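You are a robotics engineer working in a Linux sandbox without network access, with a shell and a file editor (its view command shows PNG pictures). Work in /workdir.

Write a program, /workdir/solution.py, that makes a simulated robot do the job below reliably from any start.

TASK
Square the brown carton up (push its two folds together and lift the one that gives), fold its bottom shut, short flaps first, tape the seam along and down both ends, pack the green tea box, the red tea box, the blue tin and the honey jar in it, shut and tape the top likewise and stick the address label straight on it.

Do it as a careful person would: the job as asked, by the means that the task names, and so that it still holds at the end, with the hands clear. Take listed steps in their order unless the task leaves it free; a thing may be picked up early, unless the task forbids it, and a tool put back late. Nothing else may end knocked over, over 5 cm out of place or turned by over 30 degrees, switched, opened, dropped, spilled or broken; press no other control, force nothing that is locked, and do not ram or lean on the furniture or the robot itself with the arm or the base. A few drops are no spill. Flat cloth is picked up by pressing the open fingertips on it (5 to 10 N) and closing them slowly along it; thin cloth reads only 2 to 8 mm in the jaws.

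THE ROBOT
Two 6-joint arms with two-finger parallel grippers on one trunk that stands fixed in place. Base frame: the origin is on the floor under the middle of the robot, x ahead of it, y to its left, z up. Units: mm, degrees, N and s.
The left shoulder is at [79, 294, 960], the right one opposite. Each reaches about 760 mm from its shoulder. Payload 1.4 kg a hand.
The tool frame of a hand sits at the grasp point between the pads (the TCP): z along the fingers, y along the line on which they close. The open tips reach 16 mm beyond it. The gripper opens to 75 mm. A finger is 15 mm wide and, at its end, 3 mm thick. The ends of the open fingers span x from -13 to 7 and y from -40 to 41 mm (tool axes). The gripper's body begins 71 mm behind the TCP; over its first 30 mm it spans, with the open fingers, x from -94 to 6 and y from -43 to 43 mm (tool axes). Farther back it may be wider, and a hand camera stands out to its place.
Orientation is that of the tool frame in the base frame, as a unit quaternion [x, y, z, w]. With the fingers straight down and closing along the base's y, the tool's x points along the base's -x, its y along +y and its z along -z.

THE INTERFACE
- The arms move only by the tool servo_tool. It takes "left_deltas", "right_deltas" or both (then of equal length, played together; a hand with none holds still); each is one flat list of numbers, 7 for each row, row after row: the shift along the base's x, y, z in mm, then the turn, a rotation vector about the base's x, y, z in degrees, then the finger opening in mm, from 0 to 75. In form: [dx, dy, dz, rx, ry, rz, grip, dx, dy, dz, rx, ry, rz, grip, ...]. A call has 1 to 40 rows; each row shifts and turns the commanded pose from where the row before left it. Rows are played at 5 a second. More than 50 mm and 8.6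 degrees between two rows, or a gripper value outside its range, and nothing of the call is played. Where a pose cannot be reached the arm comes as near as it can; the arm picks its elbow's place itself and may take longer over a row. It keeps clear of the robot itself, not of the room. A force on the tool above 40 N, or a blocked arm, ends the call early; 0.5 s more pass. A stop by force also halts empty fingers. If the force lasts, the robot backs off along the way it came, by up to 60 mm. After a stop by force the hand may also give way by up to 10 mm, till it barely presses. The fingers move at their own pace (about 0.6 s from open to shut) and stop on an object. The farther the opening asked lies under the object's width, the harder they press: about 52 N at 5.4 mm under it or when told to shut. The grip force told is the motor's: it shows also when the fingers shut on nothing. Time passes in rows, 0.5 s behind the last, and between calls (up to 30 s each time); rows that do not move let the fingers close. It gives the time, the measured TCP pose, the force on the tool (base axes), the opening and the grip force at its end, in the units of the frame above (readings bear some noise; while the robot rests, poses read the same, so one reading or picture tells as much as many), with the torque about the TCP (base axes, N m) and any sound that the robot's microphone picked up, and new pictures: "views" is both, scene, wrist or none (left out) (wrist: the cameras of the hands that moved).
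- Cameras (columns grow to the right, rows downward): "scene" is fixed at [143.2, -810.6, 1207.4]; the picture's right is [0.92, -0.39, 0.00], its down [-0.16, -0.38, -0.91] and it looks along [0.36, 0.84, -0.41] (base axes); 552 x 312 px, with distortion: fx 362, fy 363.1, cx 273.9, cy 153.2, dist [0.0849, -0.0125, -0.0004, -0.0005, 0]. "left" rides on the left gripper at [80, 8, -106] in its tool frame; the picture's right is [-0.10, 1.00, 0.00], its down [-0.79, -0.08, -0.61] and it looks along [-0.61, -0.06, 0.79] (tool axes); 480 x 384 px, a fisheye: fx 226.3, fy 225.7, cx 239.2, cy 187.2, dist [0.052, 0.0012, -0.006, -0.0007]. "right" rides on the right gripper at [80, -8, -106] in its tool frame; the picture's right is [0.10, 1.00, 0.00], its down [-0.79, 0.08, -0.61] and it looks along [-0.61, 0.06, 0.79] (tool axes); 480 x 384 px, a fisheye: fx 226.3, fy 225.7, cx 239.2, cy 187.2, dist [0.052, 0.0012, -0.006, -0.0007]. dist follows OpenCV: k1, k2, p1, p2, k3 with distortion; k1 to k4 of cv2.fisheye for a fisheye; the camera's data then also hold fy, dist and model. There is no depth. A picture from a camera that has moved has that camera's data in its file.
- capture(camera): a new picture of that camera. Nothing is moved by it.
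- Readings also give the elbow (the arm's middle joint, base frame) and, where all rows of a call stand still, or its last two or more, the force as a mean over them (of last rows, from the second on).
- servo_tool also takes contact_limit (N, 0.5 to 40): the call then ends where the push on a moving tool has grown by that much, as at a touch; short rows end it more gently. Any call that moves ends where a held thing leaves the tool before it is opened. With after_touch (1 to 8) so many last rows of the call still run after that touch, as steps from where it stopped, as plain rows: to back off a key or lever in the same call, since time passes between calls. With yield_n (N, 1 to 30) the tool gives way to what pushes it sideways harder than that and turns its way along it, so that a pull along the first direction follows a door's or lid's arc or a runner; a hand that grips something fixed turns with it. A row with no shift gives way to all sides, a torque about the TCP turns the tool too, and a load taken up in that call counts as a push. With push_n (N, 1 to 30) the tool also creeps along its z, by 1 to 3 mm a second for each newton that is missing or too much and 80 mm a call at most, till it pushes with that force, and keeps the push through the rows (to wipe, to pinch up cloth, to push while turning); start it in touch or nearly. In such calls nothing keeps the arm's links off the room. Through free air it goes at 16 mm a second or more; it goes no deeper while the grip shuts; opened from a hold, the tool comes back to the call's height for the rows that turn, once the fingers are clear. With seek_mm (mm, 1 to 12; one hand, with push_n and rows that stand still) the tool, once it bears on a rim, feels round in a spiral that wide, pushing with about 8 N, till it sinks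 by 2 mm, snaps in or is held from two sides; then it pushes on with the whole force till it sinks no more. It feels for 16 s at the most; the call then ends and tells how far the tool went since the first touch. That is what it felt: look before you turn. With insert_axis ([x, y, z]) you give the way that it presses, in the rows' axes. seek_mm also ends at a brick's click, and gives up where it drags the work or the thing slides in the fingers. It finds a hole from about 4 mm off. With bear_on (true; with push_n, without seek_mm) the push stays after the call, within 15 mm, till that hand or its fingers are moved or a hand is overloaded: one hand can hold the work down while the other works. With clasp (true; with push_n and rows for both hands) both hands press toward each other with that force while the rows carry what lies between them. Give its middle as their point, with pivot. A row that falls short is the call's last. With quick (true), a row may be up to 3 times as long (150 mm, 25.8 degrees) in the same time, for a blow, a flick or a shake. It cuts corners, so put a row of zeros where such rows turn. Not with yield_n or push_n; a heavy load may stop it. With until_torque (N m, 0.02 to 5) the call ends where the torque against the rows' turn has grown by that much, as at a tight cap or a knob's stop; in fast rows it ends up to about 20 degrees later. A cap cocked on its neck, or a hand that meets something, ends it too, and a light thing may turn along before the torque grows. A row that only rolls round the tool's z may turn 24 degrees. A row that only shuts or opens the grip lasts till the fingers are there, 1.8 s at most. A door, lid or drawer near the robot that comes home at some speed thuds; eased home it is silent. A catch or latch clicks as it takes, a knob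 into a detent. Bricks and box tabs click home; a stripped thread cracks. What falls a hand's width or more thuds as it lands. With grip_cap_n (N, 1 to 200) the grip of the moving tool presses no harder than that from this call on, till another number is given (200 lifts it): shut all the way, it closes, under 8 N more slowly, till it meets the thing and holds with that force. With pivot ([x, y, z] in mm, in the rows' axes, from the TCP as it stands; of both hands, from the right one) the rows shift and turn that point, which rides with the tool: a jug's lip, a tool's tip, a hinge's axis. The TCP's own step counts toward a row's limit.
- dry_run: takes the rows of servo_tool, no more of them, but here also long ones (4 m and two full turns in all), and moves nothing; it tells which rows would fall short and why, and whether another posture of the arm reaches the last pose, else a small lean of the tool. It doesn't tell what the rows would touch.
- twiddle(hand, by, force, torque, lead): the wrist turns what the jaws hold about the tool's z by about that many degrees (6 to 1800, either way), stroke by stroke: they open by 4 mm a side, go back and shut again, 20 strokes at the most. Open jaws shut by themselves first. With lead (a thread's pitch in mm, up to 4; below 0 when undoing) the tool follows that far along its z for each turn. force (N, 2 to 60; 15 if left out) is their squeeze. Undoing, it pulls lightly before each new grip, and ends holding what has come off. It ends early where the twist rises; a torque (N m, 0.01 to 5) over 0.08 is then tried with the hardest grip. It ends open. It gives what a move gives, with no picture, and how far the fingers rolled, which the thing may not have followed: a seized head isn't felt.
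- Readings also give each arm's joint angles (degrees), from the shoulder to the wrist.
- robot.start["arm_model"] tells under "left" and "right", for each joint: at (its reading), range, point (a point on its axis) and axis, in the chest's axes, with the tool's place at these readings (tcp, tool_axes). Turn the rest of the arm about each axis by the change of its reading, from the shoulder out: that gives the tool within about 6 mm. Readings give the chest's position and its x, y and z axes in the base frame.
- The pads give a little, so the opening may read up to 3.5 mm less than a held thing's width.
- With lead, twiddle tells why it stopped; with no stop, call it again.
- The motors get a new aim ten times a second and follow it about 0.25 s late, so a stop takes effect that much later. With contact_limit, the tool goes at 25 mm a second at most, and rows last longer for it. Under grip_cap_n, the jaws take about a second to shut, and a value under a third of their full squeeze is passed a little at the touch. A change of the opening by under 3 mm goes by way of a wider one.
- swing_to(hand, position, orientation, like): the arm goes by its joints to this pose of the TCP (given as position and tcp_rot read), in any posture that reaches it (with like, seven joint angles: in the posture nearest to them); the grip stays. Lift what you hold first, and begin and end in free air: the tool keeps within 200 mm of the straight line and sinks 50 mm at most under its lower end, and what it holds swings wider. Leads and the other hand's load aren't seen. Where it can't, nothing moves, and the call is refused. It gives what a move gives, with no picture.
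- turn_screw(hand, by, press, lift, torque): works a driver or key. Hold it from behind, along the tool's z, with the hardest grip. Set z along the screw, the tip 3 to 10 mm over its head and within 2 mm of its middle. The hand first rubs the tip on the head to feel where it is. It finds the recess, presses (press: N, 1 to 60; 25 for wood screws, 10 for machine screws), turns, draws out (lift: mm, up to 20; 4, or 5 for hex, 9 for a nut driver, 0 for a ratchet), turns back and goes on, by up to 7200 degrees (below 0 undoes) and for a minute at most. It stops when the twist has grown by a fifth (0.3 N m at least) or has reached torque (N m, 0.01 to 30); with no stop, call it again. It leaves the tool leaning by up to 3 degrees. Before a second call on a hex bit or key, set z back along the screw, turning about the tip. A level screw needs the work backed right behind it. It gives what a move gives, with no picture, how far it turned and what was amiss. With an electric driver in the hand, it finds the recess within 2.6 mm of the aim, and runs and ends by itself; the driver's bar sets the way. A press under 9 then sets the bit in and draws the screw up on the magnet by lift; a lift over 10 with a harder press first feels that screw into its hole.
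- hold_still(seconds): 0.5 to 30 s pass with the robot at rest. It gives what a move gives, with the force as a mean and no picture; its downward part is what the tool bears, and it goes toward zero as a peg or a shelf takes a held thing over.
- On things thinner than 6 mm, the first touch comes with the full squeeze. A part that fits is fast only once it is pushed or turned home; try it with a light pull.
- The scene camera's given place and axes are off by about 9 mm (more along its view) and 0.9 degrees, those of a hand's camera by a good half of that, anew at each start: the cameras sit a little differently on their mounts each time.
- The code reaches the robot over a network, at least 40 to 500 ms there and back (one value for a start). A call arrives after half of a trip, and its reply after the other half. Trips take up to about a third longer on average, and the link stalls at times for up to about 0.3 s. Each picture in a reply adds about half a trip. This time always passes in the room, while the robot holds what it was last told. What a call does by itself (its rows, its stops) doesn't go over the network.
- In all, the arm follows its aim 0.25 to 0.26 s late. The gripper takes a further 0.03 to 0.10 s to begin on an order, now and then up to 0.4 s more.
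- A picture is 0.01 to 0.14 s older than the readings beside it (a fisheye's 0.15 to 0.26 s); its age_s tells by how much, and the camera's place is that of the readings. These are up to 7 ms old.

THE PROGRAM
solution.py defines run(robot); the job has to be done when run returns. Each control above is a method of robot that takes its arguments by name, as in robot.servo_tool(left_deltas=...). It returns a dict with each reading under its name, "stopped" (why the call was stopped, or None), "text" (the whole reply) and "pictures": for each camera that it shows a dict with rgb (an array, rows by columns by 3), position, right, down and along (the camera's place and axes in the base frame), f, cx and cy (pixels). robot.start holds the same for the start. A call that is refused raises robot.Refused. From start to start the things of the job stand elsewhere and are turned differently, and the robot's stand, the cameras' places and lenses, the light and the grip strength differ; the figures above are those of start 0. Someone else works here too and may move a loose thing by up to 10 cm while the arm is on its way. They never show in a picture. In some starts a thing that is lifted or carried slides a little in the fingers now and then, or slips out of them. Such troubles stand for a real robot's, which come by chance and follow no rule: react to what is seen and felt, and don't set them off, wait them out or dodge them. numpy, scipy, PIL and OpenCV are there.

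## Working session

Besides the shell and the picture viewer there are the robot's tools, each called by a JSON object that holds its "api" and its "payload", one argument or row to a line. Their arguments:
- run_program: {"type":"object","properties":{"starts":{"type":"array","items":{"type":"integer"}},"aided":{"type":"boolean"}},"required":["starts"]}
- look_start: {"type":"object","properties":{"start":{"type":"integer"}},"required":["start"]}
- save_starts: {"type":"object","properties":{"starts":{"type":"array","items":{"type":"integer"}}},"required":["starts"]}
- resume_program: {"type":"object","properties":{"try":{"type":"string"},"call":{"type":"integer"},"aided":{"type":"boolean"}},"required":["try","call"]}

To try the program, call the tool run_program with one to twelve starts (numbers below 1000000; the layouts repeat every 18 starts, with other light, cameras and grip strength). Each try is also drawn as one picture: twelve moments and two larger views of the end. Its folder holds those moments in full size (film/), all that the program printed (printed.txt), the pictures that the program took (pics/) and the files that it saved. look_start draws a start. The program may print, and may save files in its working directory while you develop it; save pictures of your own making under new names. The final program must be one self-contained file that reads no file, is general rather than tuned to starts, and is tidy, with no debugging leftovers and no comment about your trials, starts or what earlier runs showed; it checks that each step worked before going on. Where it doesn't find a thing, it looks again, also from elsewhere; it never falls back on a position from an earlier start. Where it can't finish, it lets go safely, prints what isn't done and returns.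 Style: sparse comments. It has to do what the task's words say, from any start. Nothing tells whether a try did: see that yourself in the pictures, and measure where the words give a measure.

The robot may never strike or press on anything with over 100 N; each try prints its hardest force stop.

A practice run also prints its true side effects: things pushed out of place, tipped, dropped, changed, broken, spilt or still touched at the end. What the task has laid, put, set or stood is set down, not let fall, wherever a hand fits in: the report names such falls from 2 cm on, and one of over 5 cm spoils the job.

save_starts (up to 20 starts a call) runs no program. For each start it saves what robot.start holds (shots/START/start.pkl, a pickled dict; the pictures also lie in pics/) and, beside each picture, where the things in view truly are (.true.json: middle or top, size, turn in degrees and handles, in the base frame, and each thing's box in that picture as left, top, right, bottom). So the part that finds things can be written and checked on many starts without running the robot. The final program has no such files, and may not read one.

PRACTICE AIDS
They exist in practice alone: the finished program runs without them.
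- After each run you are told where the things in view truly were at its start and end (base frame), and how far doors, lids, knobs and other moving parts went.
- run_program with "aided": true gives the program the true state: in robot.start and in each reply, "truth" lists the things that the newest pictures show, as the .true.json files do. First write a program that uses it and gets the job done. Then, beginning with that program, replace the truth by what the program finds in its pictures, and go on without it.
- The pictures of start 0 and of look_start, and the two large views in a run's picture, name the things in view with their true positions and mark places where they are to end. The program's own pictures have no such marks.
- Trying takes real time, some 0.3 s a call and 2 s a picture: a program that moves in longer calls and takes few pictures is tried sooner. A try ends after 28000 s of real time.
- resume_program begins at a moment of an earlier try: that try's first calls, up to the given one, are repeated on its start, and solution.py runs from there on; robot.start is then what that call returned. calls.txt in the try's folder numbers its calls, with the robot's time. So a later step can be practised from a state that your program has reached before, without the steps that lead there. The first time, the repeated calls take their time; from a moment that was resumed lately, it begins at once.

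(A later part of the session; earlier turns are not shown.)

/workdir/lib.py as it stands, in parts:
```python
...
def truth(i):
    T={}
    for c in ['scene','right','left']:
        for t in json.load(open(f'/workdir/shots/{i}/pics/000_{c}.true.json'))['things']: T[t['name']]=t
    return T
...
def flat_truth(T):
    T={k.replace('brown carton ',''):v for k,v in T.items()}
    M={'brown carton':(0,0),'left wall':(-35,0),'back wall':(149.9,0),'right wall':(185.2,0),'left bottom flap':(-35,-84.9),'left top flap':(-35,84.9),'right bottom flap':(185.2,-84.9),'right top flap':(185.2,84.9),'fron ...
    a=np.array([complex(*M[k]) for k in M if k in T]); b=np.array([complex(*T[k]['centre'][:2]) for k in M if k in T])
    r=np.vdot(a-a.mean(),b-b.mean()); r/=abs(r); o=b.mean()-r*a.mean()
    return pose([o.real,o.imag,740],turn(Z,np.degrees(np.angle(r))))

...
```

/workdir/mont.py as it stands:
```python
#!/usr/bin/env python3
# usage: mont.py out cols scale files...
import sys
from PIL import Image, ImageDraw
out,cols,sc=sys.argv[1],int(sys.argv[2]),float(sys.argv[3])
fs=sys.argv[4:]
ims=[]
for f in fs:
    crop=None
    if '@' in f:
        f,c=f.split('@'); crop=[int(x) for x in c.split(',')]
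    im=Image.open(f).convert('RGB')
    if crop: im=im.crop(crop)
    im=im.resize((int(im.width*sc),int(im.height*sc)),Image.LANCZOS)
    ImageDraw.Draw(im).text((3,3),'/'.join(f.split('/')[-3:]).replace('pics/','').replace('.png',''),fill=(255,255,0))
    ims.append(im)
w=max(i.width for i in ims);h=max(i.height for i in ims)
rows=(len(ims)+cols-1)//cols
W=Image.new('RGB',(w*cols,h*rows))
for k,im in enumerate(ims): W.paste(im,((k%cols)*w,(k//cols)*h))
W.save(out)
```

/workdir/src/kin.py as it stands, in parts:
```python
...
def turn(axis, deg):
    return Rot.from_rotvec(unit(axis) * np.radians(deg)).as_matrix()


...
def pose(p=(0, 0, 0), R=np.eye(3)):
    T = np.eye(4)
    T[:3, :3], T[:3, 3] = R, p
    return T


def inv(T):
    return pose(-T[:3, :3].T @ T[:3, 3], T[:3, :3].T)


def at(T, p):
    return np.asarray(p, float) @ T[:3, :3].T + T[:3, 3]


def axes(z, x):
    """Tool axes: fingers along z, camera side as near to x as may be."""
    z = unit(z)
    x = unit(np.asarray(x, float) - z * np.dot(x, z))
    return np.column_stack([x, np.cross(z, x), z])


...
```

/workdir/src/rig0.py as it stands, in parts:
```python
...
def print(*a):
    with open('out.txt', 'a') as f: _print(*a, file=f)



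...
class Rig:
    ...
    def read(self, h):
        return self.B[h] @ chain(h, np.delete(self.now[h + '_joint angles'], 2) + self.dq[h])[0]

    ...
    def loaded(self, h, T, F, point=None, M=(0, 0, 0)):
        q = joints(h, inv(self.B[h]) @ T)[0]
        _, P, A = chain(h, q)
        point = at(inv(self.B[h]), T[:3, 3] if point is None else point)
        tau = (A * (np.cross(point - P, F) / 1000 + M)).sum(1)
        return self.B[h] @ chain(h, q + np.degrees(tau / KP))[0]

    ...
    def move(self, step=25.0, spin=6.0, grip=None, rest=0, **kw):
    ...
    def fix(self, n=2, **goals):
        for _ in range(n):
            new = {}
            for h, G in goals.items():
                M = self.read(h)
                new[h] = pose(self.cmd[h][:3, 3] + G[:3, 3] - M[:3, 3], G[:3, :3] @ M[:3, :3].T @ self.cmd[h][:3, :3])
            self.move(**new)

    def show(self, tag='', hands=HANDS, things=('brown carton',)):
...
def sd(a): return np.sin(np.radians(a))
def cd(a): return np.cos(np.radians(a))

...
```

```bash
cd /workdir && ls runs/01[3-7]*/pics runs/00[2-5]*/pics | head -120; cat runs/017_start10/out.txt | cut -c1-200
```

```text
runs/002_start8/pics:
000_left.json
000_left.png
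000_right.json
000_right.png
000_scene.json
000_scene.png

runs/003_start0/pics:
000_left.json
000_left.png
000_right.json
000_right.png
000_scene.json
000_scene.png
001_right.json
001_right.png
002_right.json
002_right.png
003_right.json
003_right.png
005_right.json
005_right.png
005_scene.json
005_scene.png
006_right.json
006_right.png
006_scene.json
006_scene.png
007_right.json
007_right.png
007_scene.json
007_scene.png
008_right.json
008_right.png
008_scene.json
008_scene.png
009_right.json
009_right.png
009_scene.json
009_scene.png
010_right.json
010_right.png
010_scene.json
010_scene.png
011_left.json
011_left.png
011_scene.json
011_scene.png

runs/004_start17/pics:
000_left.json
000_left.png
000_right.json
000_right.png
000_scene.json
000_scene.png
001_left.json
001_left.png
001_right.json
001_right.png
001_scene.json
001_scene.png
010_left.json
010_left.png
010_right.json
010_right.png
010_scene.json
010_scene.png
018_left.json
018_left.png
018_right.json
018_right.png
018_scene.json
018_scene.png

runs/005_start10/pics:
000_left.json
000_left.png
000_right.json
000_right.png
000_scene.json
000_scene.png
001_left.json
001_left.png
001_right.json
001_right.png
001_scene.json
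001_scene.png
010_left.json
010_left.png
010_right.json
010_right.png
010_scene.json
010_scene.png
018_left.json
018_left.png
018_right.json
018_right.png
018_scene.json
018_scene.png

runs/013_start10/pics:
000_left.json
000_left.png
000_right.json
000_right.png
000_scene.json
000_scene.png
008_left.json
008_left.png
008_scene.json
008_scene.png
020_left.json
020_left.png
020_right.json
020_right.png
020_scene.json
020_scene.png

#9 t30 | r [ 382 -344 976] e[-11 4 -35] F[ 3 1 -4] o22 | ton [362, -166, 742] y-84.0 t0 lw2
   roller [229.1   0.2  50. ] [0.18, -0.04, -0.04]
#10 t34 | r [ 378 -344 946] e[36 -8 60] F[-2 1 9] o22 | ton [362, -166, 742] y-84.0 t0 lw2
   roller [224.6  -5.2  19. ] [-0.29, 0.23, -0.08]
#11 t36 200 | r [ 376 -319 946] e[34 -8 57] F[ 0 -2 7] o22 | ton [362, -166, 742] y-84.0 t0 lw2
   roller [206.   -6.1  20.7] [-0.52, -0.23, 0.07]
#12 t37 170 | r [ 371 -290 945] e[29 -4 51] F[-1 -2 5] o22 | ton [362, -166, 742] y-84.0 t0 lw2
   roller [177.6  -7.4  20.5] [-0.51, -0.16, 0.04]
#13 t39 140 | r [ 368 -262 947] e[24 -3 47] F[-0 -2 6] o22 | ton [362, -166, 742] y-84.0 t0 lw2
   roller [150.2  -8.1  22.1] [-0.58, -0.26, 0.0]
#14 t47 | r [ 395 -473 955] e[ -5 2 -20] F[-1 2 -4] o22 | ton [362, -166, 742] y-84.0 t0 lw2
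   roller [198.6   0.3  57. ] [-0.1, 0.02, -0.08]
#15 t49 | r [ 395 -479 924] e[-0 9 10] F[ 1 -0 5] o22 | ton [362, -166, 742] y-84.0 t0 lw2
   roller [210.    0.2  22.3] [0.66, 0.16, 0.02]
#16 t51 170 | r [ 392 -451 923] e[1 6 9] F[ 1 -1 5] o22 | ton [362, -166, 742] y-84.0 t0 lw2
   roller [180.6   2.2  22. ] [0.79, 0.13, -0.02]
#17 t54 140 | r [ 390 -422 923] e[ 2 4 10] F[ 0 -2 4] o22 | ton [362, -166, 742] y-84.0 t0 lw2
   roller [151.9   2.7  22. ] [0.7, 0.11, -0.02]
#18 t56 110 | r [ 387 -391 924] e[ 3 3 12] F[ 1 -2 4] o22 | ton [362, -166, 742] y-84.0 t0 lw2
   roller [120.3   3.4  22.9] [0.76, 0.18, 0.0]
#19 t58 | r [ 385 -384 954] e[ -8 3 -23] F[ 3 -1 -5] o22 | ton [363, -166, 742] y-84.0 t0 lw2
   roller [109.   -0.9  56.5] [-0.08, 0.04, -0.06]
['brown carton', 'green tea box', 'inside', 'red tea box', 'blue tin', 'honey jar', 'address label', 'left wall', 'label feeder', 'back wall', 'red tape gun', 'right wall', 'carton leaflet']
{'name': 'red tape gun', 'centre': [384.0, -379.0, 903.0], 'size': [307.0, 125.0, 58.0], 'yaw': 97.0, 'tilt': 89, 'foot_top_z': [737.0, 1069.0], 'handles': [[387.0, -402.0, 995.0]], 'n': 19}
```

```bash
cd /workdir && ls runs/01[4-7]*/pics/*.png; ./mont.py v/a.png 3 1.2 runs/017_start10/pics/019_scene.png runs/017_start10/pics/019_left.png runs/003_start0/pics/006_right.png runs/003_start0/pics/007_right.png runs/003_start0/pics/008_right.png runs/003_start0/pics/009_right.png && echo ok
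```

```text
runs/014_start10/pics/000_left.png
runs/014_start10/pics/000_right.png
runs/014_start10/pics/000_scene.png
runs/014_start10/pics/001_right.png
runs/014_start10/pics/002_right.png
runs/014_start10/pics/004_right.png
runs/014_start10/pics/005_right.png
runs/014_start10/pics/007_right.png
runs/014_start10/pics/009_right.png
runs/014_start10/pics/010_right.png
runs/014_start10/pics/012_right.png
runs/015_start10/pics/000_left.png
runs/015_start10/pics/000_right.png
runs/015_start10/pics/000_scene.png
runs/015_start10/pics/001_right.png
runs/015_start10/pics/005_right.png
runs/015_start10/pics/006_right.png
runs/015_start10/pics/011_left.png
runs/015_start10/pics/011_scene.png
runs/015_start10/pics/022_left.png
runs/015_start10/pics/022_right.png
runs/015_start10/pics/022_scene.png
runs/016_start10/pics/000_left.png
runs/016_start10/pics/000_right.png
runs/016_start10/pics/000_scene.png
runs/016_start10/pics/001_right.png
runs/016_start10/pics/011_left.png
runs/016_start10/pics/011_scene.png
runs/016_start10/pics/022_left.png
runs/016_start10/pics/022_right.png
runs/016_start10/pics/022_scene.png
runs/017_start10/pics/012_left.png
runs/017_start10/pics/012_scene.png
runs/017_start10/pics/018_scene.png
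runs/017_start10/pics/025_scene.png
runs/017_start10/pics/026_left.png
runs/017_start10/pics/026_right.png
runs/017_start10/pics/026_scene.pngTraceback (most recent call last):
  File "/workdir/./mont.py", line 12, in <module>
    im=Image.open(f).convert('RGB')
       ~~~~~~~~~~^^^
    fp = builtins.open(filename, "rb")
FileNotFoundError: [Errno 2] No such file or directory: 'runs/017_start10/pics/019_scene.png'
```

```bash
cd /workdir && ./mont.py v/a.png 3 1.1 runs/017_start10/pics/025_scene.png runs/017_start10/pics/026_left.png runs/014_start10/pics/00{2,4,7,9}_right.png && echo ok
```

```text
ok
```

View /workdir/v/a.png

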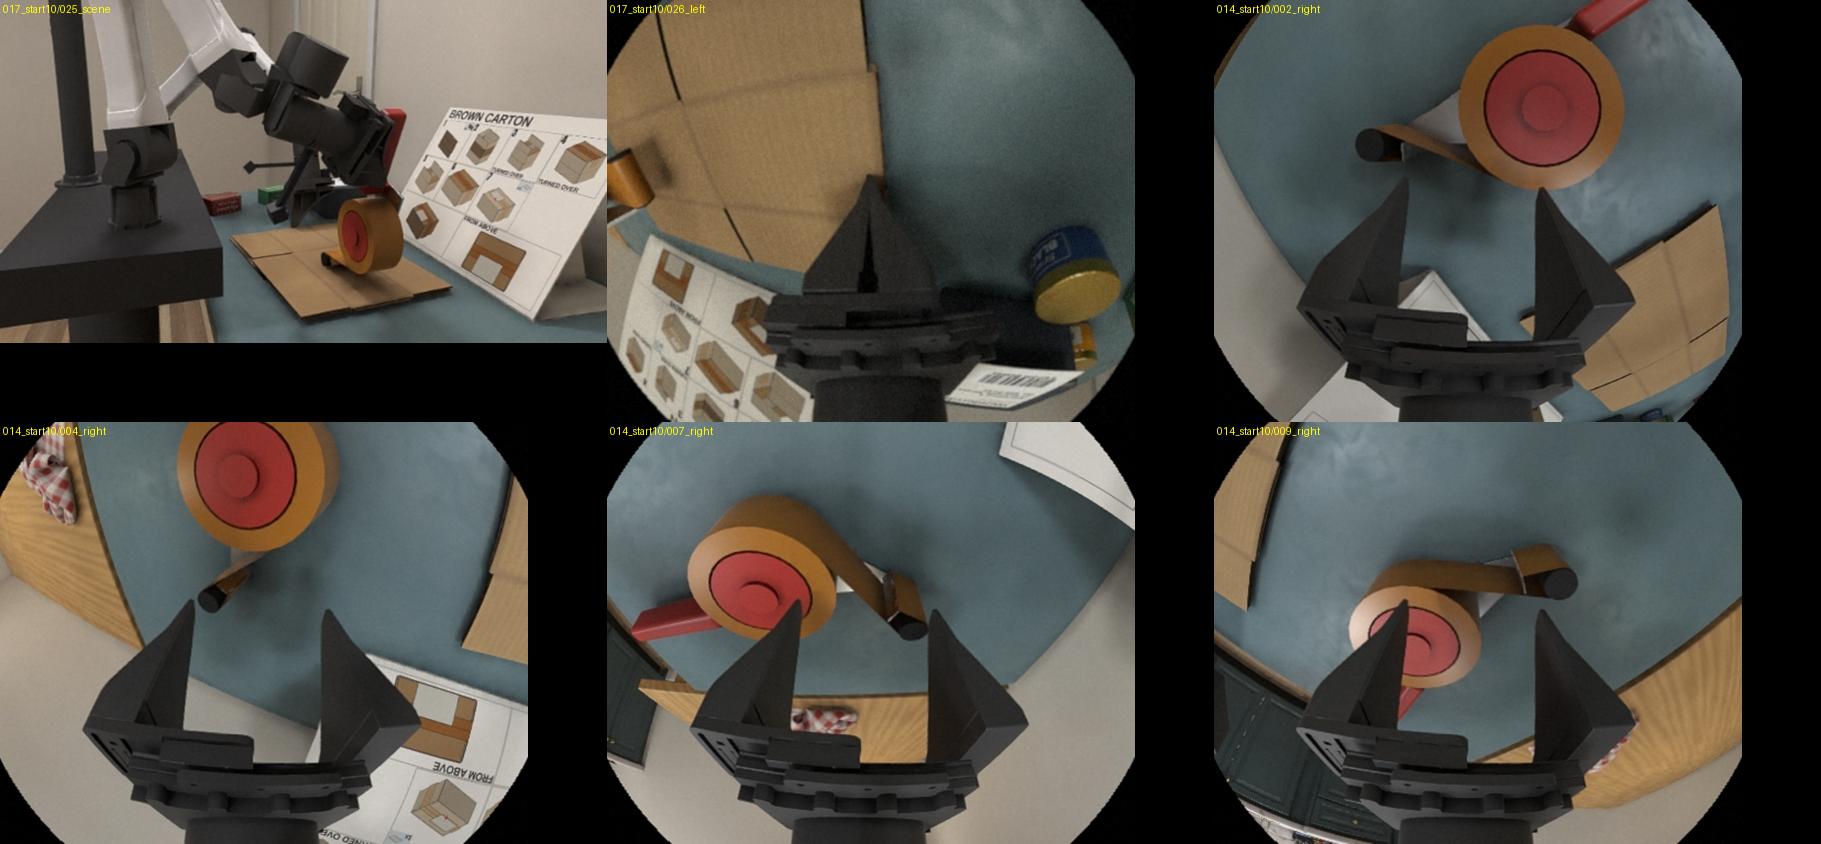

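```bash
cd /workdir && ./mont.py v/a.png 4 3.2 runs/014_start10/pics/002_right.png@115,75,245,185 runs/014_start10/pics/004_right.png@150,85,280,195 runs/014_start10/pics/007_right.png@190,100,320,210 runs/014_start10/pics/009_right.png@215,85,345,195 && echo ok
```

```text
ok
```

View /workdir/v/a.png

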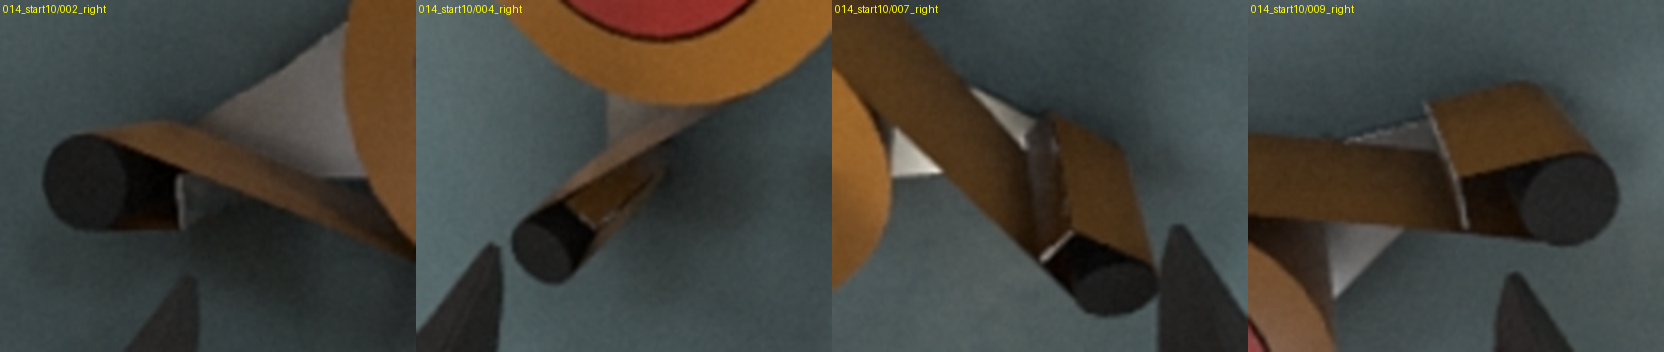

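```bash
cd /workdir && cat > exp/f1.py <<'E'

GRIP = pose([-48, -17.5, 0], axes([sd(20), 0, -cd(20)], X))           # tool in gun frame
ROLLER = np.array([141.5, -50.5, 0])
def run(robot):
    g = Rig(robot, 10, (16, 8))
    h = 'right'
    c = g.truth['brown carton']
    C = pose([c['centre'][0], c['centre'][1], 740], turn(Z, c['yaw']))
    def gun(u, v, w, down, F=0, az=0):
        R = turn(Z, az) @ axes(-Y, -Z) @ turn(Z, -down)
        G = C @ pose([u, v, w], R) @ pose(-ROLLER)
        p = at(G, ROLLER); W = np.array([0,0,4.0])
        return g.loaded(h, G @ GRIP, -F*Z + W, p, np.cross(at(G, [15,-5,0])-p, W)/1000)
    def rp(t): g.show(t,[h]); print('   roller', at(inv(C) @ g.read(h) @ inv(GRIP), ROLLER), (inv(C) @ g.read(h) @ inv(GRIP))[:3,2]*57)
    g.move(right=gun(250, 115, 60, -20), step=15); rp('')
    g.move(right=gun(250, 115, 22, -20, 14), step=10); rp('')
    g.move(right=gun(100, 115, 22, -20, 14), step=6, views='scene'); rp('')
    g.move(right=[gun(100, 115, 70, -20), gun(100, 0, 70, -20, 0, 45), gun(-35, 20, 60, -30, 0, 80)], step=15, views='scene'); rp('')
    g.move(right=gun(-35, 20, 22, -30, 14, 80), step=10); rp('')
    g.move(right=gun(-35, -70, 22, -30, 14, 80), step=6, views='scene'); rp('')
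    g.move(right=gun(-35, -70, 90, -30, 0, 80), left=g.cmd['left'], step=10, views='both'); rp('')
E
./mk exp/f1.py && python fake.py 10 16 8
```

```text
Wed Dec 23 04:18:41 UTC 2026
```

{"api": "resume_program", "payload": {
  "try": "runs/016_start10",
  "call": 8,
  "aided": true
}}

```text
start 10: the program crashed; ended at 36 s after 2 calls; force stops 0; side effects: parcel left is still touched; tape gun is still touched; picture: runs/025_start10/film.png
truly, at the start (base frame, mm): brown carton middle [362.0, -166.0, 742.0], turned -84.0 degrees; green tea box middle [391.0, 185.0, 760.0], turned -161.0 degrees; brown carton inside top [318.0, -170.0, 818.0], turned -84.0 degrees; red tea box middle [238.0, 136.0, 760.0], turned 26.0 degrees; blue tin middle [400.0, 80.0, 760.0], turned 10.0 degrees; honey jar middle [506.0, 158.0, 760.0], turned -4.0 degrees; address label middle [484.0, 60.0, 815.0], turned -90.0 degrees; brown carton left bottom flap middle [274.0, -140.0, 748.0], turned to 0.0 degrees (shut 90.0, open 0.0); brown carton left wall middle [359.0, -131.0, 748.0], turned to 2.0 degrees (shut 90.0, open 0.0); brown carton front bottom flap middle [274.0, -175.0, 742.0], turned to 0.0 degrees (shut 90.0, open 0.0); label feeder middle [510.0, 60.0, 777.0], turned -90.0 degrees; brown carton left top flap middle [443.0, -122.0, 748.0], turned to 0.0 degrees (shut 90.0, open 0.0); brown carton front top flap middle [451.0, -156.0, 742.0], turned to 0.0 degrees (shut 90.0, open 0.0); brown carton back bottom flap middle [290.0, -324.0, 751.0], turned to 0.0 degrees (shut 90.0, open 0.0); brown carton back wall middle [378.0, -315.0, 751.0], turned to 178.0 degrees (shut 90.0, open 0.0); brown carton right bottom flap middle [298.0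, -359.0, 744.0], turned to -0.0 degrees (shut 90.0, open 0.0)
truly, at the end (base frame, mm): brown carton middle [362.0, -166.0, 742.0], turned -84.0 degrees; green tea box middle [391.0, 185.0, 760.0], turned -161.0 degrees; brown carton inside top [318.0, -171.0, 819.0], turned -84.0 degrees; red tea box middle [238.0, 136.0, 760.0], turned 26.0 degrees; blue tin middle [400.0, 80.0, 760.0], turned 10.0 degrees; honey jar middle [506.0, 158.0, 760.0], turned -4.0 degrees; address label middle [484.0, 60.0, 815.0], turned -90.0 degrees; brown carton left wall middle [359.0, -131.0, 748.0], turned to 2.0 degrees (shut 90.0, open 0.0); red tape gun middle [503.0, -399.0, 914.0], turned -84.0 degrees; brown carton left top flap middle [443.0, -122.0, 748.0], turned to 0.0 degrees (shut 90.0, open 0.0); brown carton left bottom flap middle [274.0, -140.0, 749.0], turned to 0.0 degrees (shut 90.0, open 0.0); brown carton front bottom flap middle [274.0, -175.0, 742.0], turned to 0.0 degrees (shut 90.0, open 0.0); label feeder middle [510.0, 60.0, 777.0], turned -90.0 degrees; brown carton right top flap middle [467.0, -341.0, 744.0], turned to -0.1 degrees (shut 90.0, open 0.0); brown carton back top flap middle [467.0, -305.0, 750.0], turned to 0.5 degrees (shut 90.0, open 0.0); carton leaflet middle [663.0, -300.0, 873.0], turned -90.0 degrees
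truly, parts that move: brown carton left bottom flap turns from 90 (shut) to 0 (open) degrees: 0 at the start, 0 to 0 on the way, 0 at the end; brown carton left wall turns from 90 (shut) to 0 (open) degrees: 2 at the start, 2 to 2 on the way, 2 at the end; brown carton front bottom flap turns from 90 (shut) to 0 (open) degrees: 0 at the start, 0 to 0 on the way, 0 at the end; brown carton left top flap turns from 90 (shut) to 0 (open) degrees: 0 at the start, 0 to 0 on the way, 0 at the end; brown carton front top flap turns from 90 (shut) to 0 (open) degrees: 0 at the start, 0 to 0.1 on the way, 0.1 at the end; brown carton back bottom flap turns from 90 (shut) to 0 (open) degrees: 0 at the start, 0 to 0 on the way, 0 at the end; brown carton back wall turns from 90 (shut) to 0 (open) degrees: 178 at the start, 178 to 178 on the way, 178 at the end; brown carton right bottom flap turns from 90 (shut) to 0 (open) degrees: -0 at the start, -0 to -0 on the way, -0 at the end
Traceback (most recent call last):
  File "solution.py", line 321, in run
    g.move(right=gun(250, 115, 22, -20, 14), step=10); rp('')
    ~~~~~~^^^^^^^^^^^^^^^^^^^^^^^^^^^^^^^^^^^^^^^^^^^
  File "solution.py", line 263, in move
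    return self.play(paths, **kw)
           ~~~~~~~~~^^^^^^^^^^^^^
  File "solution.py", line 243, in play
    if 'contact_limit' not in opts: raise RuntimeError('broke')
                                    ^^^^^^^^^^^^^^^^^^^^^^^^^^^
RuntimeError: broke
```

```bash
cd /workdir && ./last && ./pv 3 1 '0[1-9]*_scene' '0[1-9]*_left'
```

```text
runs/025_start10 04:19:36
#9 t31 | r [ 494 -368 986] e[-17 4 -42] F[-3 1 -5] o22 | ton [362, -166, 742] y-84.0 t0 lw2
   roller [248.7 108.   56.8] [ -0.1 -57.    0.7]
   #10 ['stops so far: 1', 'stopped in row 18 (right hand): the arm was blocked; the commanded pose is now the measured one']
```

```bash
cd /workdir && sed -i 's/22, -20, 14/22, -10, 11/; s/, -20)/, -10)/; s/22, -30, 14/22, -30, 11/' exp/f1.py && ./mk exp/f1.py && python fake.py 10 16 8
```

```text
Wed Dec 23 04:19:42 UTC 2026
```

{"api": "resume_program", "payload": {
  "try": "runs/016_start10",
  "call": 8,
  "aided": true
}}

```text
start 10: the program ran to its end; ended at 57 s after 7 calls; force stops 0; side effects: parcel left is still touched; tape gun is still touched; picture: runs/026_start10/film.png
truly, at the start (base frame, mm): brown carton middle [362.0, -166.0, 742.0], turned -84.0 degrees; green tea box middle [391.0, 185.0, 760.0], turned -161.0 degrees; brown carton inside top [318.0, -170.0, 818.0], turned -84.0 degrees; red tea box middle [238.0, 136.0, 760.0], turned 26.0 degrees; blue tin middle [400.0, 80.0, 760.0], turned 10.0 degrees; honey jar middle [506.0, 158.0, 760.0], turned -4.0 degrees; address label middle [484.0, 60.0, 815.0], turned -90.0 degrees; brown carton left bottom flap middle [274.0, -140.0, 748.0], turned to 0.0 degrees (shut 90.0, open 0.0); brown carton left wall middle [359.0, -131.0, 748.0], turned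 to 2.0 degrees (shut 90.0, open 0.0); brown carton front bottom flap middle [274.0, -175.0, 742.0], turned to 0.0 degrees (shut 90.0, open 0.0); label feeder middle [510.0, 60.0, 777.0], turned -90.0 degrees; brown carton left top flap middle [443.0, -122.0, 748.0], turned to 0.0 degrees (shut 90.0, open 0.0); brown carton front top flap middle [451.0, -156.0, 742.0], turned to 0.0 degrees (shut 90.0, open 0.0); brown carton back bottom flap middle [290.0, -324.0, 751.0], turned to 0.0 degrees (shut 90.0, open 0.0); brown carton back wall middle [378.0, -315.0, 751.0], turned to 178.0 degrees (shut 90.0, open 0.0); brown carton right bottom flap middle [298.0, -359.0, 744.0], turned to -0.0 degrees (shut 90.0, open 0.0)
truly, at the end (base frame, mm): brown carton middle [362.0, -166.0, 742.0], turned -84.0 degrees; green tea box middle [391.0, 185.0, 760.0], turned -161.0 degrees; brown carton inside top [318.0, -171.0, 818.0], turned -84.0 degrees; red tea box middle [238.0, 136.0, 760.0], turned 26.0 degrees; blue tin middle [400.0, 80.0, 760.0], turned 10.0 degrees; honey jar middle [506.0, 158.0, 760.0], turned -4.0 degrees; address label middle [484.0, 60.0, 815.0], turned -90.0 degrees; red tape gun middle [258.0, -136.0, 972.0], turned -6.0 degrees; brown carton left wall middle [359.0, -131.0, 748.0], turned to 2.0 degrees (shut 90.0, open 0.0); brown carton left top flap middle [443.0, -122.0, 748.0], turned to 0.0 degrees (shut 90.0, open 0.0); brown carton left bottom flap middle [274.0, -140.0, 748.0], turned to 0.2 degrees (shut 90.0, open 0.0); brown carton front bottom flap middle [274.0, -175.0, 742.0], turned to 0.0 degrees (shut 90.0, open 0.0); label feeder middle [510.0, 60.0, 777.0], turned -90.0 degrees; brown carton back wall middle [378.0, -315.0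, 751.0], turned to 178.0 degrees (shut 90.0, open 0.0); brown carton back top flap middle [467.0, -306.0, 751.0], turned to 0.5 degrees (shut 90.0, open 0.0); brown carton back bottom flap middle [290.0, -325.0, 751.0], turned to 0.0 degrees (shut 90.0, open 0.0)
truly, parts that move: brown carton left bottom flap turns from 90 (shut) to 0 (open) degrees: 0 at the start, 0 to 0.2 on the way, 0.2 at the end; brown carton left wall turns from 90 (shut) to 0 (open) degrees: 2 at the start, 2 to 2 on the way, 2 at the end; brown carton front bottom flap turns from 90 (shut) to 0 (open) degrees: 0 at the start, 0 to 0 on the way, 0 at the end; brown carton left top flap turns from 90 (shut) to 0 (open) degrees: 0 at the start, 0 to 0 on the way, 0 at the end; brown carton front top flap turns from 90 (shut) to 0 (open) degrees: 0 at the start, 0 to 0.1 on the way, 0.1 at the end; brown carton back bottom flap turns from 90 (shut) to 0 (open) degrees: 0 at the start, 0 to 0 on the way, 0 at the end; brown carton back wall turns from 90 (shut) to 0 (open) degrees: 178 at the start, 178 to 178 on the way, 178 at the end; brown carton right bottom flap turns from 90 (shut) to 0 (open) degrees: -0 at the start, -0 to -0 on the way, -0 at the end
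```

```bash
cd /workdir && ./last && ./pv 3 1 '0[1-9]*_scene' '0[1-9]*_left'
```

```text
runs/026_start10 04:21:12
#9 t31 | r [ 501 -402 991] e[-14 4 -39] F[-2 1 -5] o22 | ton [362, -166, 742] y-84.0 t0 lw2
   roller [250.3 112.5  58.9] [  0.  -57.    0.2]
#10 t35 | r [ 500 -401 953] e[27 -6 55] F[-2 1 9] o22 | ton [362, -166, 742] y-84.0 t0 lw2
   roller [244.6 111.   20.7] [ -0.2 -57.    0.5]
#11 t40 | r [ 486 -261 953] e[31 -3 56] F[ 0 -2 7] o22 | ton [362, -166, 742] y-84.0 t0 lw2
   roller [113.4 112.3  21.1] [ -0.9 -57.    0.4]
#12 t46 | r [ 310 -127 976] e[-12 -7 -30] F[ 0 1 -3] o22 | ton [362, -166, 742] y-84.0 t0 lw2
   roller [-31.9  12.6  54. ] [ 56.  -10.6   0.3]
#13 t50 | r [ 308 -123 942] e[27 12 44] F[-1 -2 9] o22 | ton [362, -166, 742] y-84.0 t0 lw2
   roller [-38.9   8.6  19.1] [56.1 -9.9 -0.1]
#14 t53 | r [ 224 -136 939] e[30 10 42] F[ 3 -0 5] o22 | ton [362, -166, 742] y-84.0 t0 lw2
   roller [-30.5 -71.6  17.3] [ 56.  -10.9   0.6]
#15 t57 | r [ 220 -134 1008] e[-10 -5 -28] F[-2 2 -7] o22 | ton [362, -166, 742] y-84.0 t0 lw2
   roller [-34.  -75.1  86.8] [ 56.  -10.4   0.3]
```

View /workdir/v/a.png

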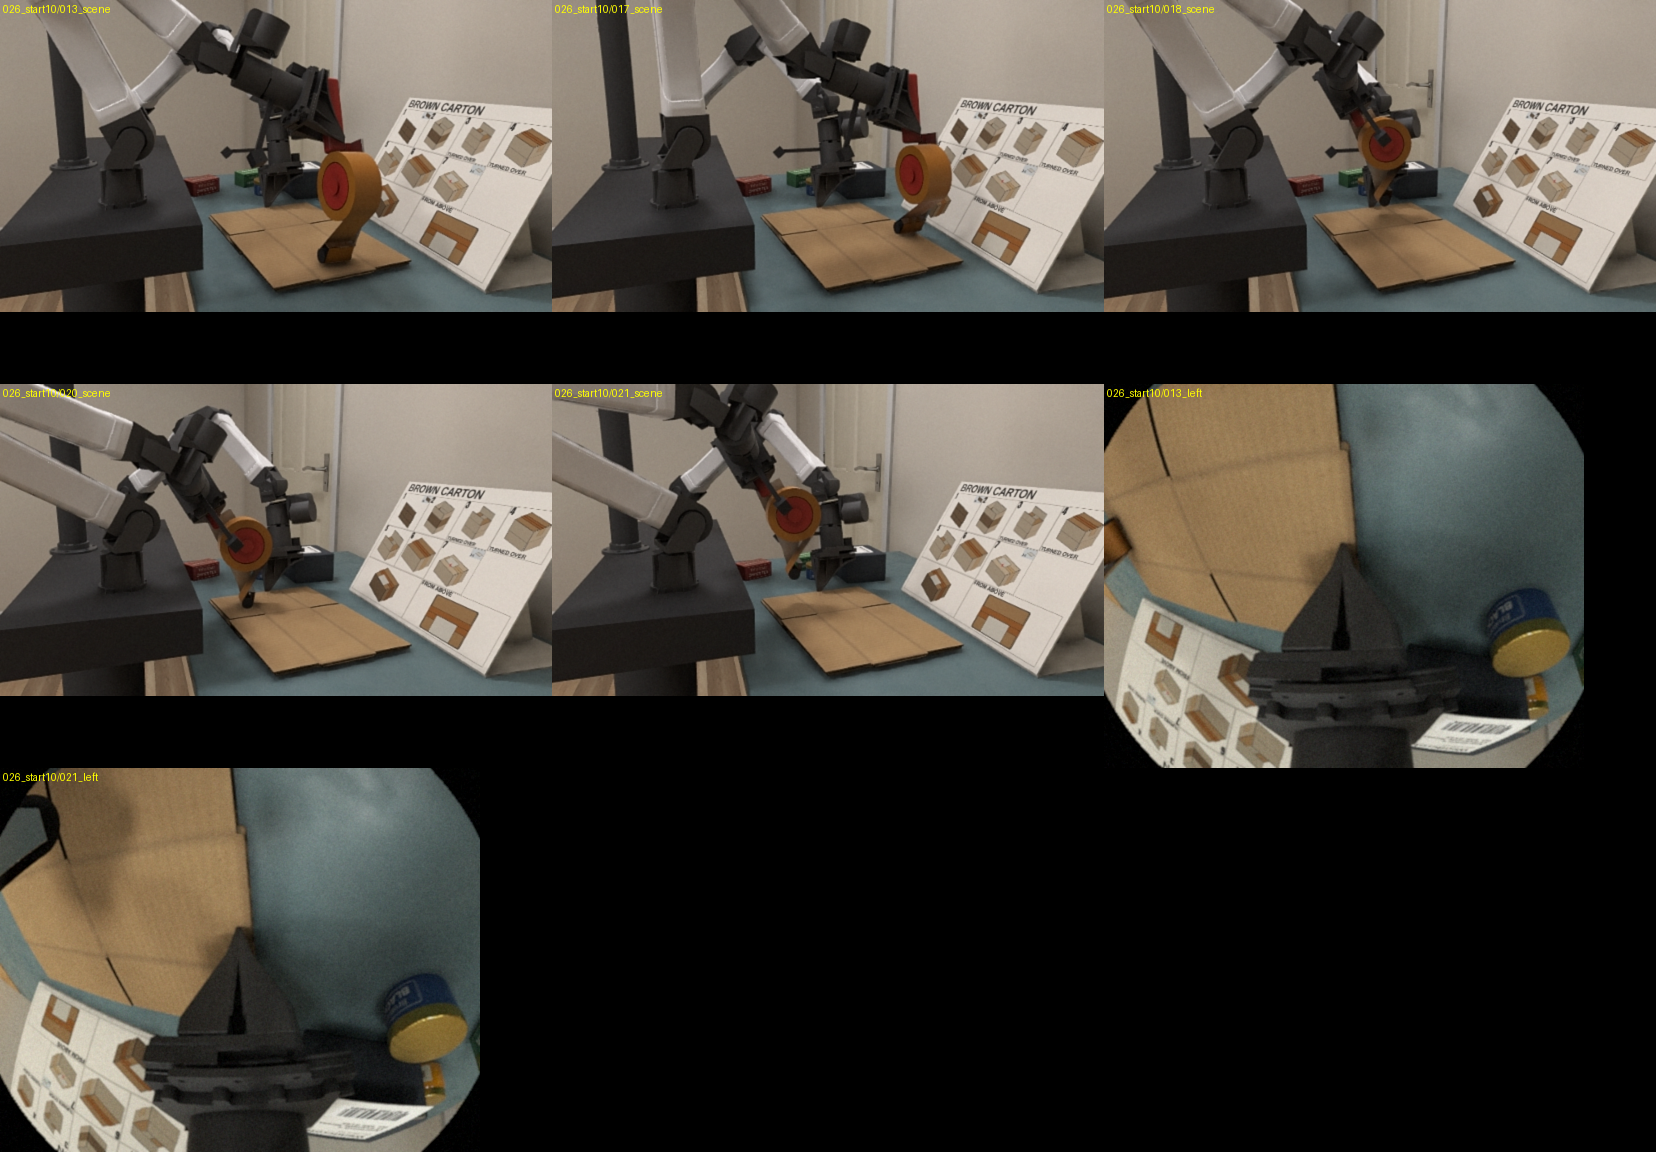

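```bash
cd /workdir && python -c "
from lib import *
for s in range(18):
    T=truth(s); C=flat_truth(T)
    print(s,'C',C[:2,3].round(),round(np.degrees(np.arctan2(C[1,0],C[0,0]))),' '.join('%s(%d,%d)'%(k.split()[-2][:3]+k.split()[-1][:1],*t['centre'][:2]) for k,t in T.items() if 'brown' not in k and 'address' not in k))
"; tail -32 runs/019_start0/solution.py
```

```text
0 C [ 430. -130.] -79 teab(384,87) teab(380,195) blut(530,77) honj(532,250) labf(689,179)
1 C [ 440. -215.] -95 teab(342,27) teab(365,185) blut(459,51) honj(484,183)
2 C [ 339. -205.] -90 teab(265,30) teab(258,168) blut(379,20) honj(513,-66)
3 C [ 424. -136.] -66 teab(374,121) teab(573,281) blut(476,160) honj(478,323) labf(640,112)
4 C [ 288. -143.] -72 teab(371,51) teab(265,202) blut(397,150) honj(342,324) carl(620,-157)
5 C [439. -55.] -90 teab(348,119) teab(351,217) blut(503,328) honj(433,265)
6 C [ 343. -115.] -94 teab(424,91) teab(299,158) blut(366,287) honj(281,68) labf(572,143)
7 C [ 464. -165.] -96 teab(321,76) teab(412,26) blut(512,135) honj(525,8)
8 C [ 441. -114.] -85 teab(541,236) teab(454,88) blut(591,51) honj(435,220)
9 C [ 372. -291.] -83 teab(369,155) teab(249,121) blut(282,29) honj(264,-61) labf(433,-60)
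10 C [ 362. -166.] -84 teab(391,185) teab(238,136) blut(400,80) honj(506,158) labf(510,60)
11 C [ 523. -248.] -86 teab(635,121) teab(513,134) blut(452,-45) honj(406,113)
12 C [ 327. -201.] -86 teab(251,0) teab(289,144) blut(339,-16) honj(421,225)
13 C [520. -68.] -98 teab(424,234) teab(540,278) blut(459,132) honj(668,44)
14 C [ 484. -188.] -91 teab(437,43) teab(564,10) blut(498,157) honj(565,248) labf(677,149)
15 C [ 494. -221.] -114 teab(336,21) teab(351,187) blut(473,202) honj(436,17) labf(639,51)
16 C [ 465. -233.] -101 teab(395,11) teab(374,123) blut(509,17) honj(610,-49)
17 C [ 445. -169.] -72 teab(330,68) teab(362,312) blut(437,87) honj(574,79)
            low = at(T, [[0,40,16],[0,-40,16],[-94,43,-71],[-94,-43,-71],[-94,43,-110],[-94,-43,-110]])[:,2].min()
            m = min(g.q(h, T)[1], 15) - np.abs(g.q(h,T)[0]-g.q(h,g.cmd[h])[0]).max()/30 - max(0, 815-low)
            if best is None or m > best[0]: best = (m, T)
    print('eye', round(best[0]))
    return best[1] if best[0] > -5 else None

def jpath(g, h, T):
    q0, q1 = g.q(h, g.cmd[h])[0], g.q(h, T)[0]
    n = max(1, int(np.abs(q1 - q0).max() / 12))
    return [g.B[h] @ chain(h, g.dq[h] + q0 + (q1 - q0) * (i + 1) / n)[0] for i in range(n)]

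def run(robot):
    g = Rig(robot, 0)
    def frame():
        c = g.truth['brown carton']
        return pose([c['centre'][0], c['centre'][1], 740], turn(Z, c['yaw']))   # x = u (right), y = v (away)
    C = frame()
    def P(p, R, tip): return C @ pose(p, R) @ pose(-np.array(tip, float))
    RL = axes([0.35, sd(40), -cd(40)], -X); tl = [-3, 0, 16]
    RR = turn(Z, -15) @ axes([-sd(35), 0, -cd(35)], -Y); tr = [-3, -39, 16]
    def tp(): print('    tips', at(inv(frame()), at(g.read('left'), tl)), at(inv(frame()), at(g.read('right'), tr)))
    g.move(left=P([22, -140, 60], RL, tl), right=P([285, -40, 60], RR, tr), grip=dict(left=0, right=75)); g.show()
    g.move(left=P([22, -135, 9], RL, tl), right=P([272, -40, 3], RR, tr), step=10); 
    g.fix(left=P([22, -135, 9], RL, tl)); g.show(); tp()
    g.move(left=pose(C[:3,:3]@[0,12,0])@g.cmd['left'], step=3); g.show(); tp()
    g.move(left=pose(C[:3,:3]@[0,6,-8])@g.cmd['left'], step=3); g.show(); tp()
    g.move(left=g.loaded('left', g.read('left'), [0,0,-8], at(g.read('left'), tl)), step=5, views='both'); g.show(); tp()
    C = frame()
    g.move(right=P([268, -40, -1], RR, tr), step=5); g.show(); tp()
    for a in range(0, 24, 3):
        g.move(right=P([90+150*cd(a), -40, 150*sd(a)], RR, tr), step=5); g.show(a); tp()
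    g.move(left=g.cmd['left'], right=g.cmd['right'], views='both'); g.show()
```

```bash
cd /workdir && for r in 009 011 012; do echo == $r; tail -16 runs/${r}_*/solution.py | cut -c1-200; tail -14 runs/${r}_*/out.txt | cut -c1-170; done
```

```text
== 009
    def L(pu, pw, tilt, out=0): return pose(at(C, [pu, 0, pw]), turn(v, -tilt) @ turn(u, out) @ axes(-Z, -v))
    tip = pose([3, 0, -16])
    g.move(left=L(-125, 60, 35)@tip, right=L(285, 60, -35, 10)@tip, grip={'left': 0, 'right': 0}, views='scene')
    for z in (2, 4, 6, 8):
        C = frame()
        g.move(left=L(-120, -3, 35)@tip, right=L(272, z, -35, 10)@tip, step=15); g.show()
        g.fix(right=L(270, z, -35, 10)@tip); g.show()
        def both(F, a=2, lift=0, views='none', rest=0):
            A, B = L(-109, -3, 35), L(262, z+lift, -35, 10)
            d = unit(B[:3,3]-A[:3,3])
            g.move(left=g.loaded('left', A@tip, u*F*0.8, A[:3,3]), right=g.loaded('right', B@tip, -d*F, B[:3,3]), step=8, views=views, rest=rest); g.show((z,F,lift))
            print('      tip', at(inv(C), at(g.read('right'), [-3,0,16])), at(inv(C), at(g.read('left'), [-3,0,16])))
        both(3); both(14); both(14, lift=15, rest=5)
        if g.truth['left wall']['now'] > 8: break
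        both(3)
    g.move(left=g.cmd['left'], right=g.cmd['right'], views='both'); g.show()
      tip [201.3 -22.5  42.4] [-68.4   7.2  27.8]
#22 t38 (6, 3, 0) | l [359 -6 760] e[ 1 -2 3] F[ 1 -0 2] o0 | r [ 360 -366 765] e[-1 3 3] F[-1 1 0] o0 | ton [351, -97, 742] y-95.0 t0 lw2
      tip [243.9  -5.7  13.5] [-96.    4.5   7.8]
#23 t39 | l [363 9 766] e[ 5 -23 16] F[ 3 -6 1] o0 | r [ 323 -376 760] e[ 0 2 -0] F[ 3 -2 -2] o0 | ton [354, -98, 742] y-99.0 t0 lw2
#25 t41 | l [363 9 766] e[ 5 -22 16] F[-1 -5 4] o0 | r [ 322 -376 760] e[-1 1 -2] F[ 1 -0 -1] o0 | ton [354, -98, 742] y-99.0 t0 lw2
#26 t42 (8, 3, 0) | l [360 2 764] e[-0 -8 7] F[ 0 -3 3] o0 | r [ 320 -359 764] e[-0 -4 -1] F[-2 2 2] o0 | ton [356, -93, 742] y-99.0 t0 lw2
      tip [253.5  -4.6  12.1] [-90.4   5.6  11.5]
#27 t44 (8, 14, 0) | l [362 -14 776] e[-9 8 -9] F[-4 3 1] o0 | r [ 308 -316 785] e[ 0 -3 0] F[-1 -1 -1] o0 | ton [356, -91, 742] y-100.0 t0 lw2
      tip [209.5 -20.3  35.2] [-73.    9.2  24.7]
#28 t46 (8, 14, 15) | l [363 -14 777] e[-9 8 -8] F[-2 1 0] o0 | r [ 308 -314 796] e[-1 -0 -3] F[ 1 -1 -0] o0 | ton [356, -91, 742] y-100.0 t0 lw2
      tip [207.8 -21.1  45.3] [-72.8   9.5  25.4]
#29 t48 (8, 3, 0) | l [363 1 765] e[ 3 -10 8] F[-0 -2 0] o0 | r [ 320 -353 767] e[-0 1 2] F[-2 2 2] o0 | ton [356, -91, 742] y-100.0 t0 lw2
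      tip [247.7  -5.1  15.2] [-88.9   9.   13.1]
#30 t49 | l [363 1 765] e[ 3 -10 8] F[ 1 -2 0] o0 | r [ 319 -354 767] e[-0 1 2] F[-1 0 1] o0 | ton [356, -91, 742] y-100.0 t0 lw2
== 011
    u, v = C[:3, 0], C[:3, 1]
    def L(pu, pw, tilt, out=0, pv=0): return pose(at(C, [pu, pv, pw]), turn(v, -tilt) @ turn(u, out) @ axes(-Z, -v))
    tip = pose([3, 0, -16]); tipR = pose([3, 39, -16]); tipL = pose([3, -39, -16])
    Rw = axes(v*sd(50) - Z*cd(50), -u); s=np.sign(-Rw[2,1])
    W = lambda pv, pw: pose(at(C, [22, pv, pw]), Rw) @ pose([3, -39*s, -16])
    def tp(): print('    tips', at(inv(C), at(g.read('left'), [-3,39*s,16])), at(inv(C), at(g.read('right'), [-3,39,16])))
    g.move(left=W(-126, 50), right=L(285, 50, -35, 20, -20)@tipR, views='both'); g.move(left=W(-126, 16)); g.fix(3, left=W(-126, 16)); g.show(); tp()
    g.move(left=pose([0,0,-14])@g.cmd['left'], step=5, views='wrist'); g.show('down'); tp()
    for i in range(4):
        g.move(left=pose(v*12)@g.cmd['left'], step=5); g.show('in'); tp()
    g.move(left=pose([0,0,-10])@g.cmd['left'], step=5, views='wrist'); g.show('down'); tp()
    C = frame()
    g.move(right=L(275, -2, -35, 20, -20)@tipR); g.move(right=L(245, -2, -35, 20, -20)@tipR, step=5); g.show(); tp()
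    for a in range(5, 35, 5):
        g.move(right=L(95+150*cd(a), 150*sd(a), -35, 20, -20)@tipR, step=5); g.show(a); tp()
    g.move(left=g.cmd['left'], right=g.cmd['right'], views='both'); g.show()
#14 t20 5 | l [ 360 -206 783] e[-22 54 12] F[-2 2 2] o75 | r [ 397 -441 781] e[ 0 -7 -5] F[ 1 -1 -0] o75 | ton [466, -213, 742] y-100.0 t0 lw2.7
    tips [   7.3 -118.3    2.8] [187.5 -24.2  51.1]
#15 t22 10 | l [ 360 -206 784] e[-22 54 13] F[-2 3 1] o75 | r [ 395 -434 796] e[-2 -2 -4] F[ 0 -1 -1] o75 | ton [467, -212, 742] y-100.0 t0 lw2.1
    tips [   7.7 -118.1    3.3] [181.1 -26.9  65.9]
#16 t23 15 | l [ 361 -206 784] e[-21 55 13] F[-2 2 1] o75 | r [ 395 -431 808] e[-2 -2 -5] F[ 2 -2 -2] o75 | ton [467, -212, 742] y-100.0 t0 lw2.1
    tips [   7.  -117.4    3.3] [178.3 -27.6  78.5]
#17 t24 20 | l [ 361 -206 784] e[-21 55 13] F[-2 2 3] o75 | r [ 395 -427 821] e[-3 -2 -5] F[ 1 -0 -1] o75 | ton [467, -212, 742] y-100.0 t0 lw2.1
    tips [   7.  -117.4    3.3] [174.4 -28.   90.9]
#18 t25 25 | l [ 361 -206 784] e[-21 55 13] F[-1 2 2] o75 | r [ 397 -422 832] e[-2 -1 -5] F[-1 -0 -1] o75 | ton [467, -212, 742] y-100.0 t0 lw2.1
    tips [   7.  -117.4    3.3] [168.8 -27.3 102.9]
#19 t26 30 | l [ 361 -206 784] e[-21 55 13] F[-1 3 2] o75 | r [ 399 -417 844] e[-1 -2 -5] F[ 0 -1 0] o75 | ton [467, -212, 742] y-100.0 t0 lw2.1
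    tips [   7.  -117.4    3.3] [163.5 -26.2 114.2]
   !! reach left 0 (array([ 71.1,  90.5,  14.9,  51.9, 134.1, -33.7]), np.float64(-49.356905145162514))
#20 t27 | l [ 361 -206 783] e[-21 55 12] F[-1 -1 3] o75 | r [ 399 -416 845] e[-1 -1 -4] F[ 1 -1 -1] o75 | ton [467, -213, 742] y-100.0 t0 lw2
== 012
    g = Rig(robot, 1, (11, 11))
    def frame():
        c = g.truth['brown carton']
        return pose([c['centre'][0], c['centre'][1], 740], turn(Z, c['yaw']))   # x = u (right), y = v (away)
    C = frame()
    u, v = C[:3, 0], C[:3, 1]
    def L(pu, pw, tilt, out=0, pv=0): return pose(at(C, [pu, pv, pw]), turn(Z, -out) @ turn(v, -tilt) @ axes(-Z, -v))
    tipR = pose([3, 39, -16])
    def tp(): print('    tip', at(inv(frame()), at(g.read('right'), [-3,-39,16])))
    g.move(left=pose([0,0,-50])@g.cmd['left'], right=L(280, 20, -50, 30, -20)@tipR)
    g.move(right=L(275, -2, -50, 30, -20)@tipR); g.move(right=L(235, -2, -50, 30, -20)@tipR, step=5); g.show(); tp()
    for a in range(3, 36, 4):
        g.move(right=L(85+150*cd(a), 150*sd(a), -50, 30, -20)@tipR, step=5); g.show(a); tp()
    g.move(left=g.cmd['left'], right=g.cmd['right'], views='both'); g.show()
    for a in range(30, -1, -6):
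        g.move(right=L(85+150*cd(a), 150*sd(a), -50, 30, -20)@tipR, step=5); g.show(a); tp()
   !! l [ 71.  95.  15.  47. 134. -34.] -53
#24 t32 | l [ 365 -210 781] e[-17 50 60] F[-3 1 10] o74 | r [ 416 -411 865] e[ 1 -0 -1] F[ 1 -0 -1] o75 | ton [475, -226, 742] y-100.0 t0 lw2
#25 t34 30 | l [ 365 -211 781] e[-17 50 60] F[-3 2 9] o74 | r [ 415 -414 857] e[1 4 2] F[0 0 0] o75 | ton [475, -226, 742] y-100.0 t0 lw2
    tip [207.4 -30.5  77.1]
#26 t35 24 | l [ 365 -211 781] e[-17 50 60] F[-3 1 10] o74 | r [ 414 -421 844] e[1 3 3] F[-0 1 0] o75 | ton [475, -226, 742] y-100.0 t0 lw2
    tip [214.8 -30.3  63.8]
#27 t37 18 | l [ 365 -211 781] e[-17 50 60] F[-3 1 10] o74 | r [ 412 -426 830] e[1 4 3] F[-1 2 2] o75 | ton [475, -226, 742] y-100.0 t0 lw2
    tip [220.  -30.8  49.3]
#28 t38 12 | l [ 365 -211 781] e[-17 50 60] F[-2 1 10] o74 | r [ 412 -431 814] e[1 3 2] F[-1 1 0] o75 | ton [475, -226, 742] y-100.0 t0 lw2
    tip [224.6 -30.7  33.3]
#29 t40 6 | l [ 365 -211 781] e[-17 50 60] F[-3 2 8] o74 | r [ 412 -433 799] e[1 3 3] F[-0 1 2] o75 | ton [475, -226, 742] y-100.0 t0 lw2
    tip [227.1 -30.3  18.8]
#30 t41 0 | l [ 365 -211 781] e[-16 50 61] F[-3 1 10] o74 | r [ 412 -435 793] e[ 1 3 12] F[-3 1 6] o75 | ton [475, -226, 742] y-100.0 t0 lw2
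    tip [228.2 -29.6  12.2]
```

```bash
cd /workdir && cat > exp/f2.py <<'E'

def run(robot):
    g = Rig(robot, 1)
    def frame():
        c = g.truth['inside']
        return pose([c['top'][0], c['top'][1], 740], turn(Z, c['yaw'])) @ pose([0,45,0])
    C = frame()
    def P(p, R, tip): return C @ pose(p, R) @ pose(-np.array(tip, float))
    RL = axes([0.35, sd(40), -cd(40)], -X); tl = [-3, 0, 16]
    RR = axes([-sd(28), 0, -cd(28)], -Y); tr = [-3, -39, 16]
    def tp(t=''): g.show(t); print('    tips', at(inv(frame()), at(g.read('left'), tl)), at(inv(frame()), at(g.read('right'), tr)))
    g.move(left=P([22, -140, 60], RL, tl), right=P([285, -100, 60], RR, tr), grip=dict(left=0, right=75))
    g.move(left=P([22, -135, 9], RL, tl), right=P([272, -100, -3], RR, tr), step=10); 
    g.fix(left=P([22, -135, 9], RL, tl)); tp()
    g.move(left=pose(C[:3,:3]@[0,12,0])@g.cmd['left'], step=3); tp()
    g.move(left=pose(C[:3,:3]@[0,6,-8])@g.cmd['left'], step=3); tp()
    g.move(left=g.loaded('left', g.read('left'), [0,0,-8], at(g.read('left'), tl)), step=5); tp()
    C = frame()
    def arc(a):
        k = min(1, a/30)
        r = 150-10*k
        T = P([110+r*cd(a)+4*sd(a), -100, -2+5*k+r*sd(a)-4*k*cd(a)], RR, tr)
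        return g.loaded('right', T, C[:3,:3]@(np.array([-2.5*sd(a),0,2.5*cd(a)])*k+np.array([-5,0,0])*(1-k)), at(T,tr))
    for a0 in range(0, 120, 30):
        g.move(right=[arc(a) for a in range(a0, a0+33, 3)], step=8); tp(a0+30)
    g.move(right=g.loaded('right', g.read('right'), C[:3,:3]@[-1.5,0,-4], at(g.read('right'), tr)), step=5); tp()
    g.move(left=[g.read('left'), P([22, -145, 40], RL, tl)], views='scene'); tp('unpin')
    for a in (135, 145, 155):
        C = frame()
        T = P([110+140*cd(a)+4*sd(a), -100, 3+140*sd(a)-4*cd(a)], RR, tr)
        g.move(right=g.loaded('right', T, C[:3,:3]@[-1,0,-4], at(T,tr)), step=4); tp(a)
    g.move(right=g.cmd['right'], rest=10, views='scene'); tp()
    for a in (135, 115, 95, 75):
        g.move(right=P([110+140*cd(a)+4*sd(a), -100, 3+140*sd(a)-4*cd(a)], RR, tr), step=8); tp(a)
    g.move(right=g.cmd['right'], rest=25, views='scene'); tp()
E
./mk exp/f2.py && python fake.py 1
```

```text
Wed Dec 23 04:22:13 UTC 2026
```

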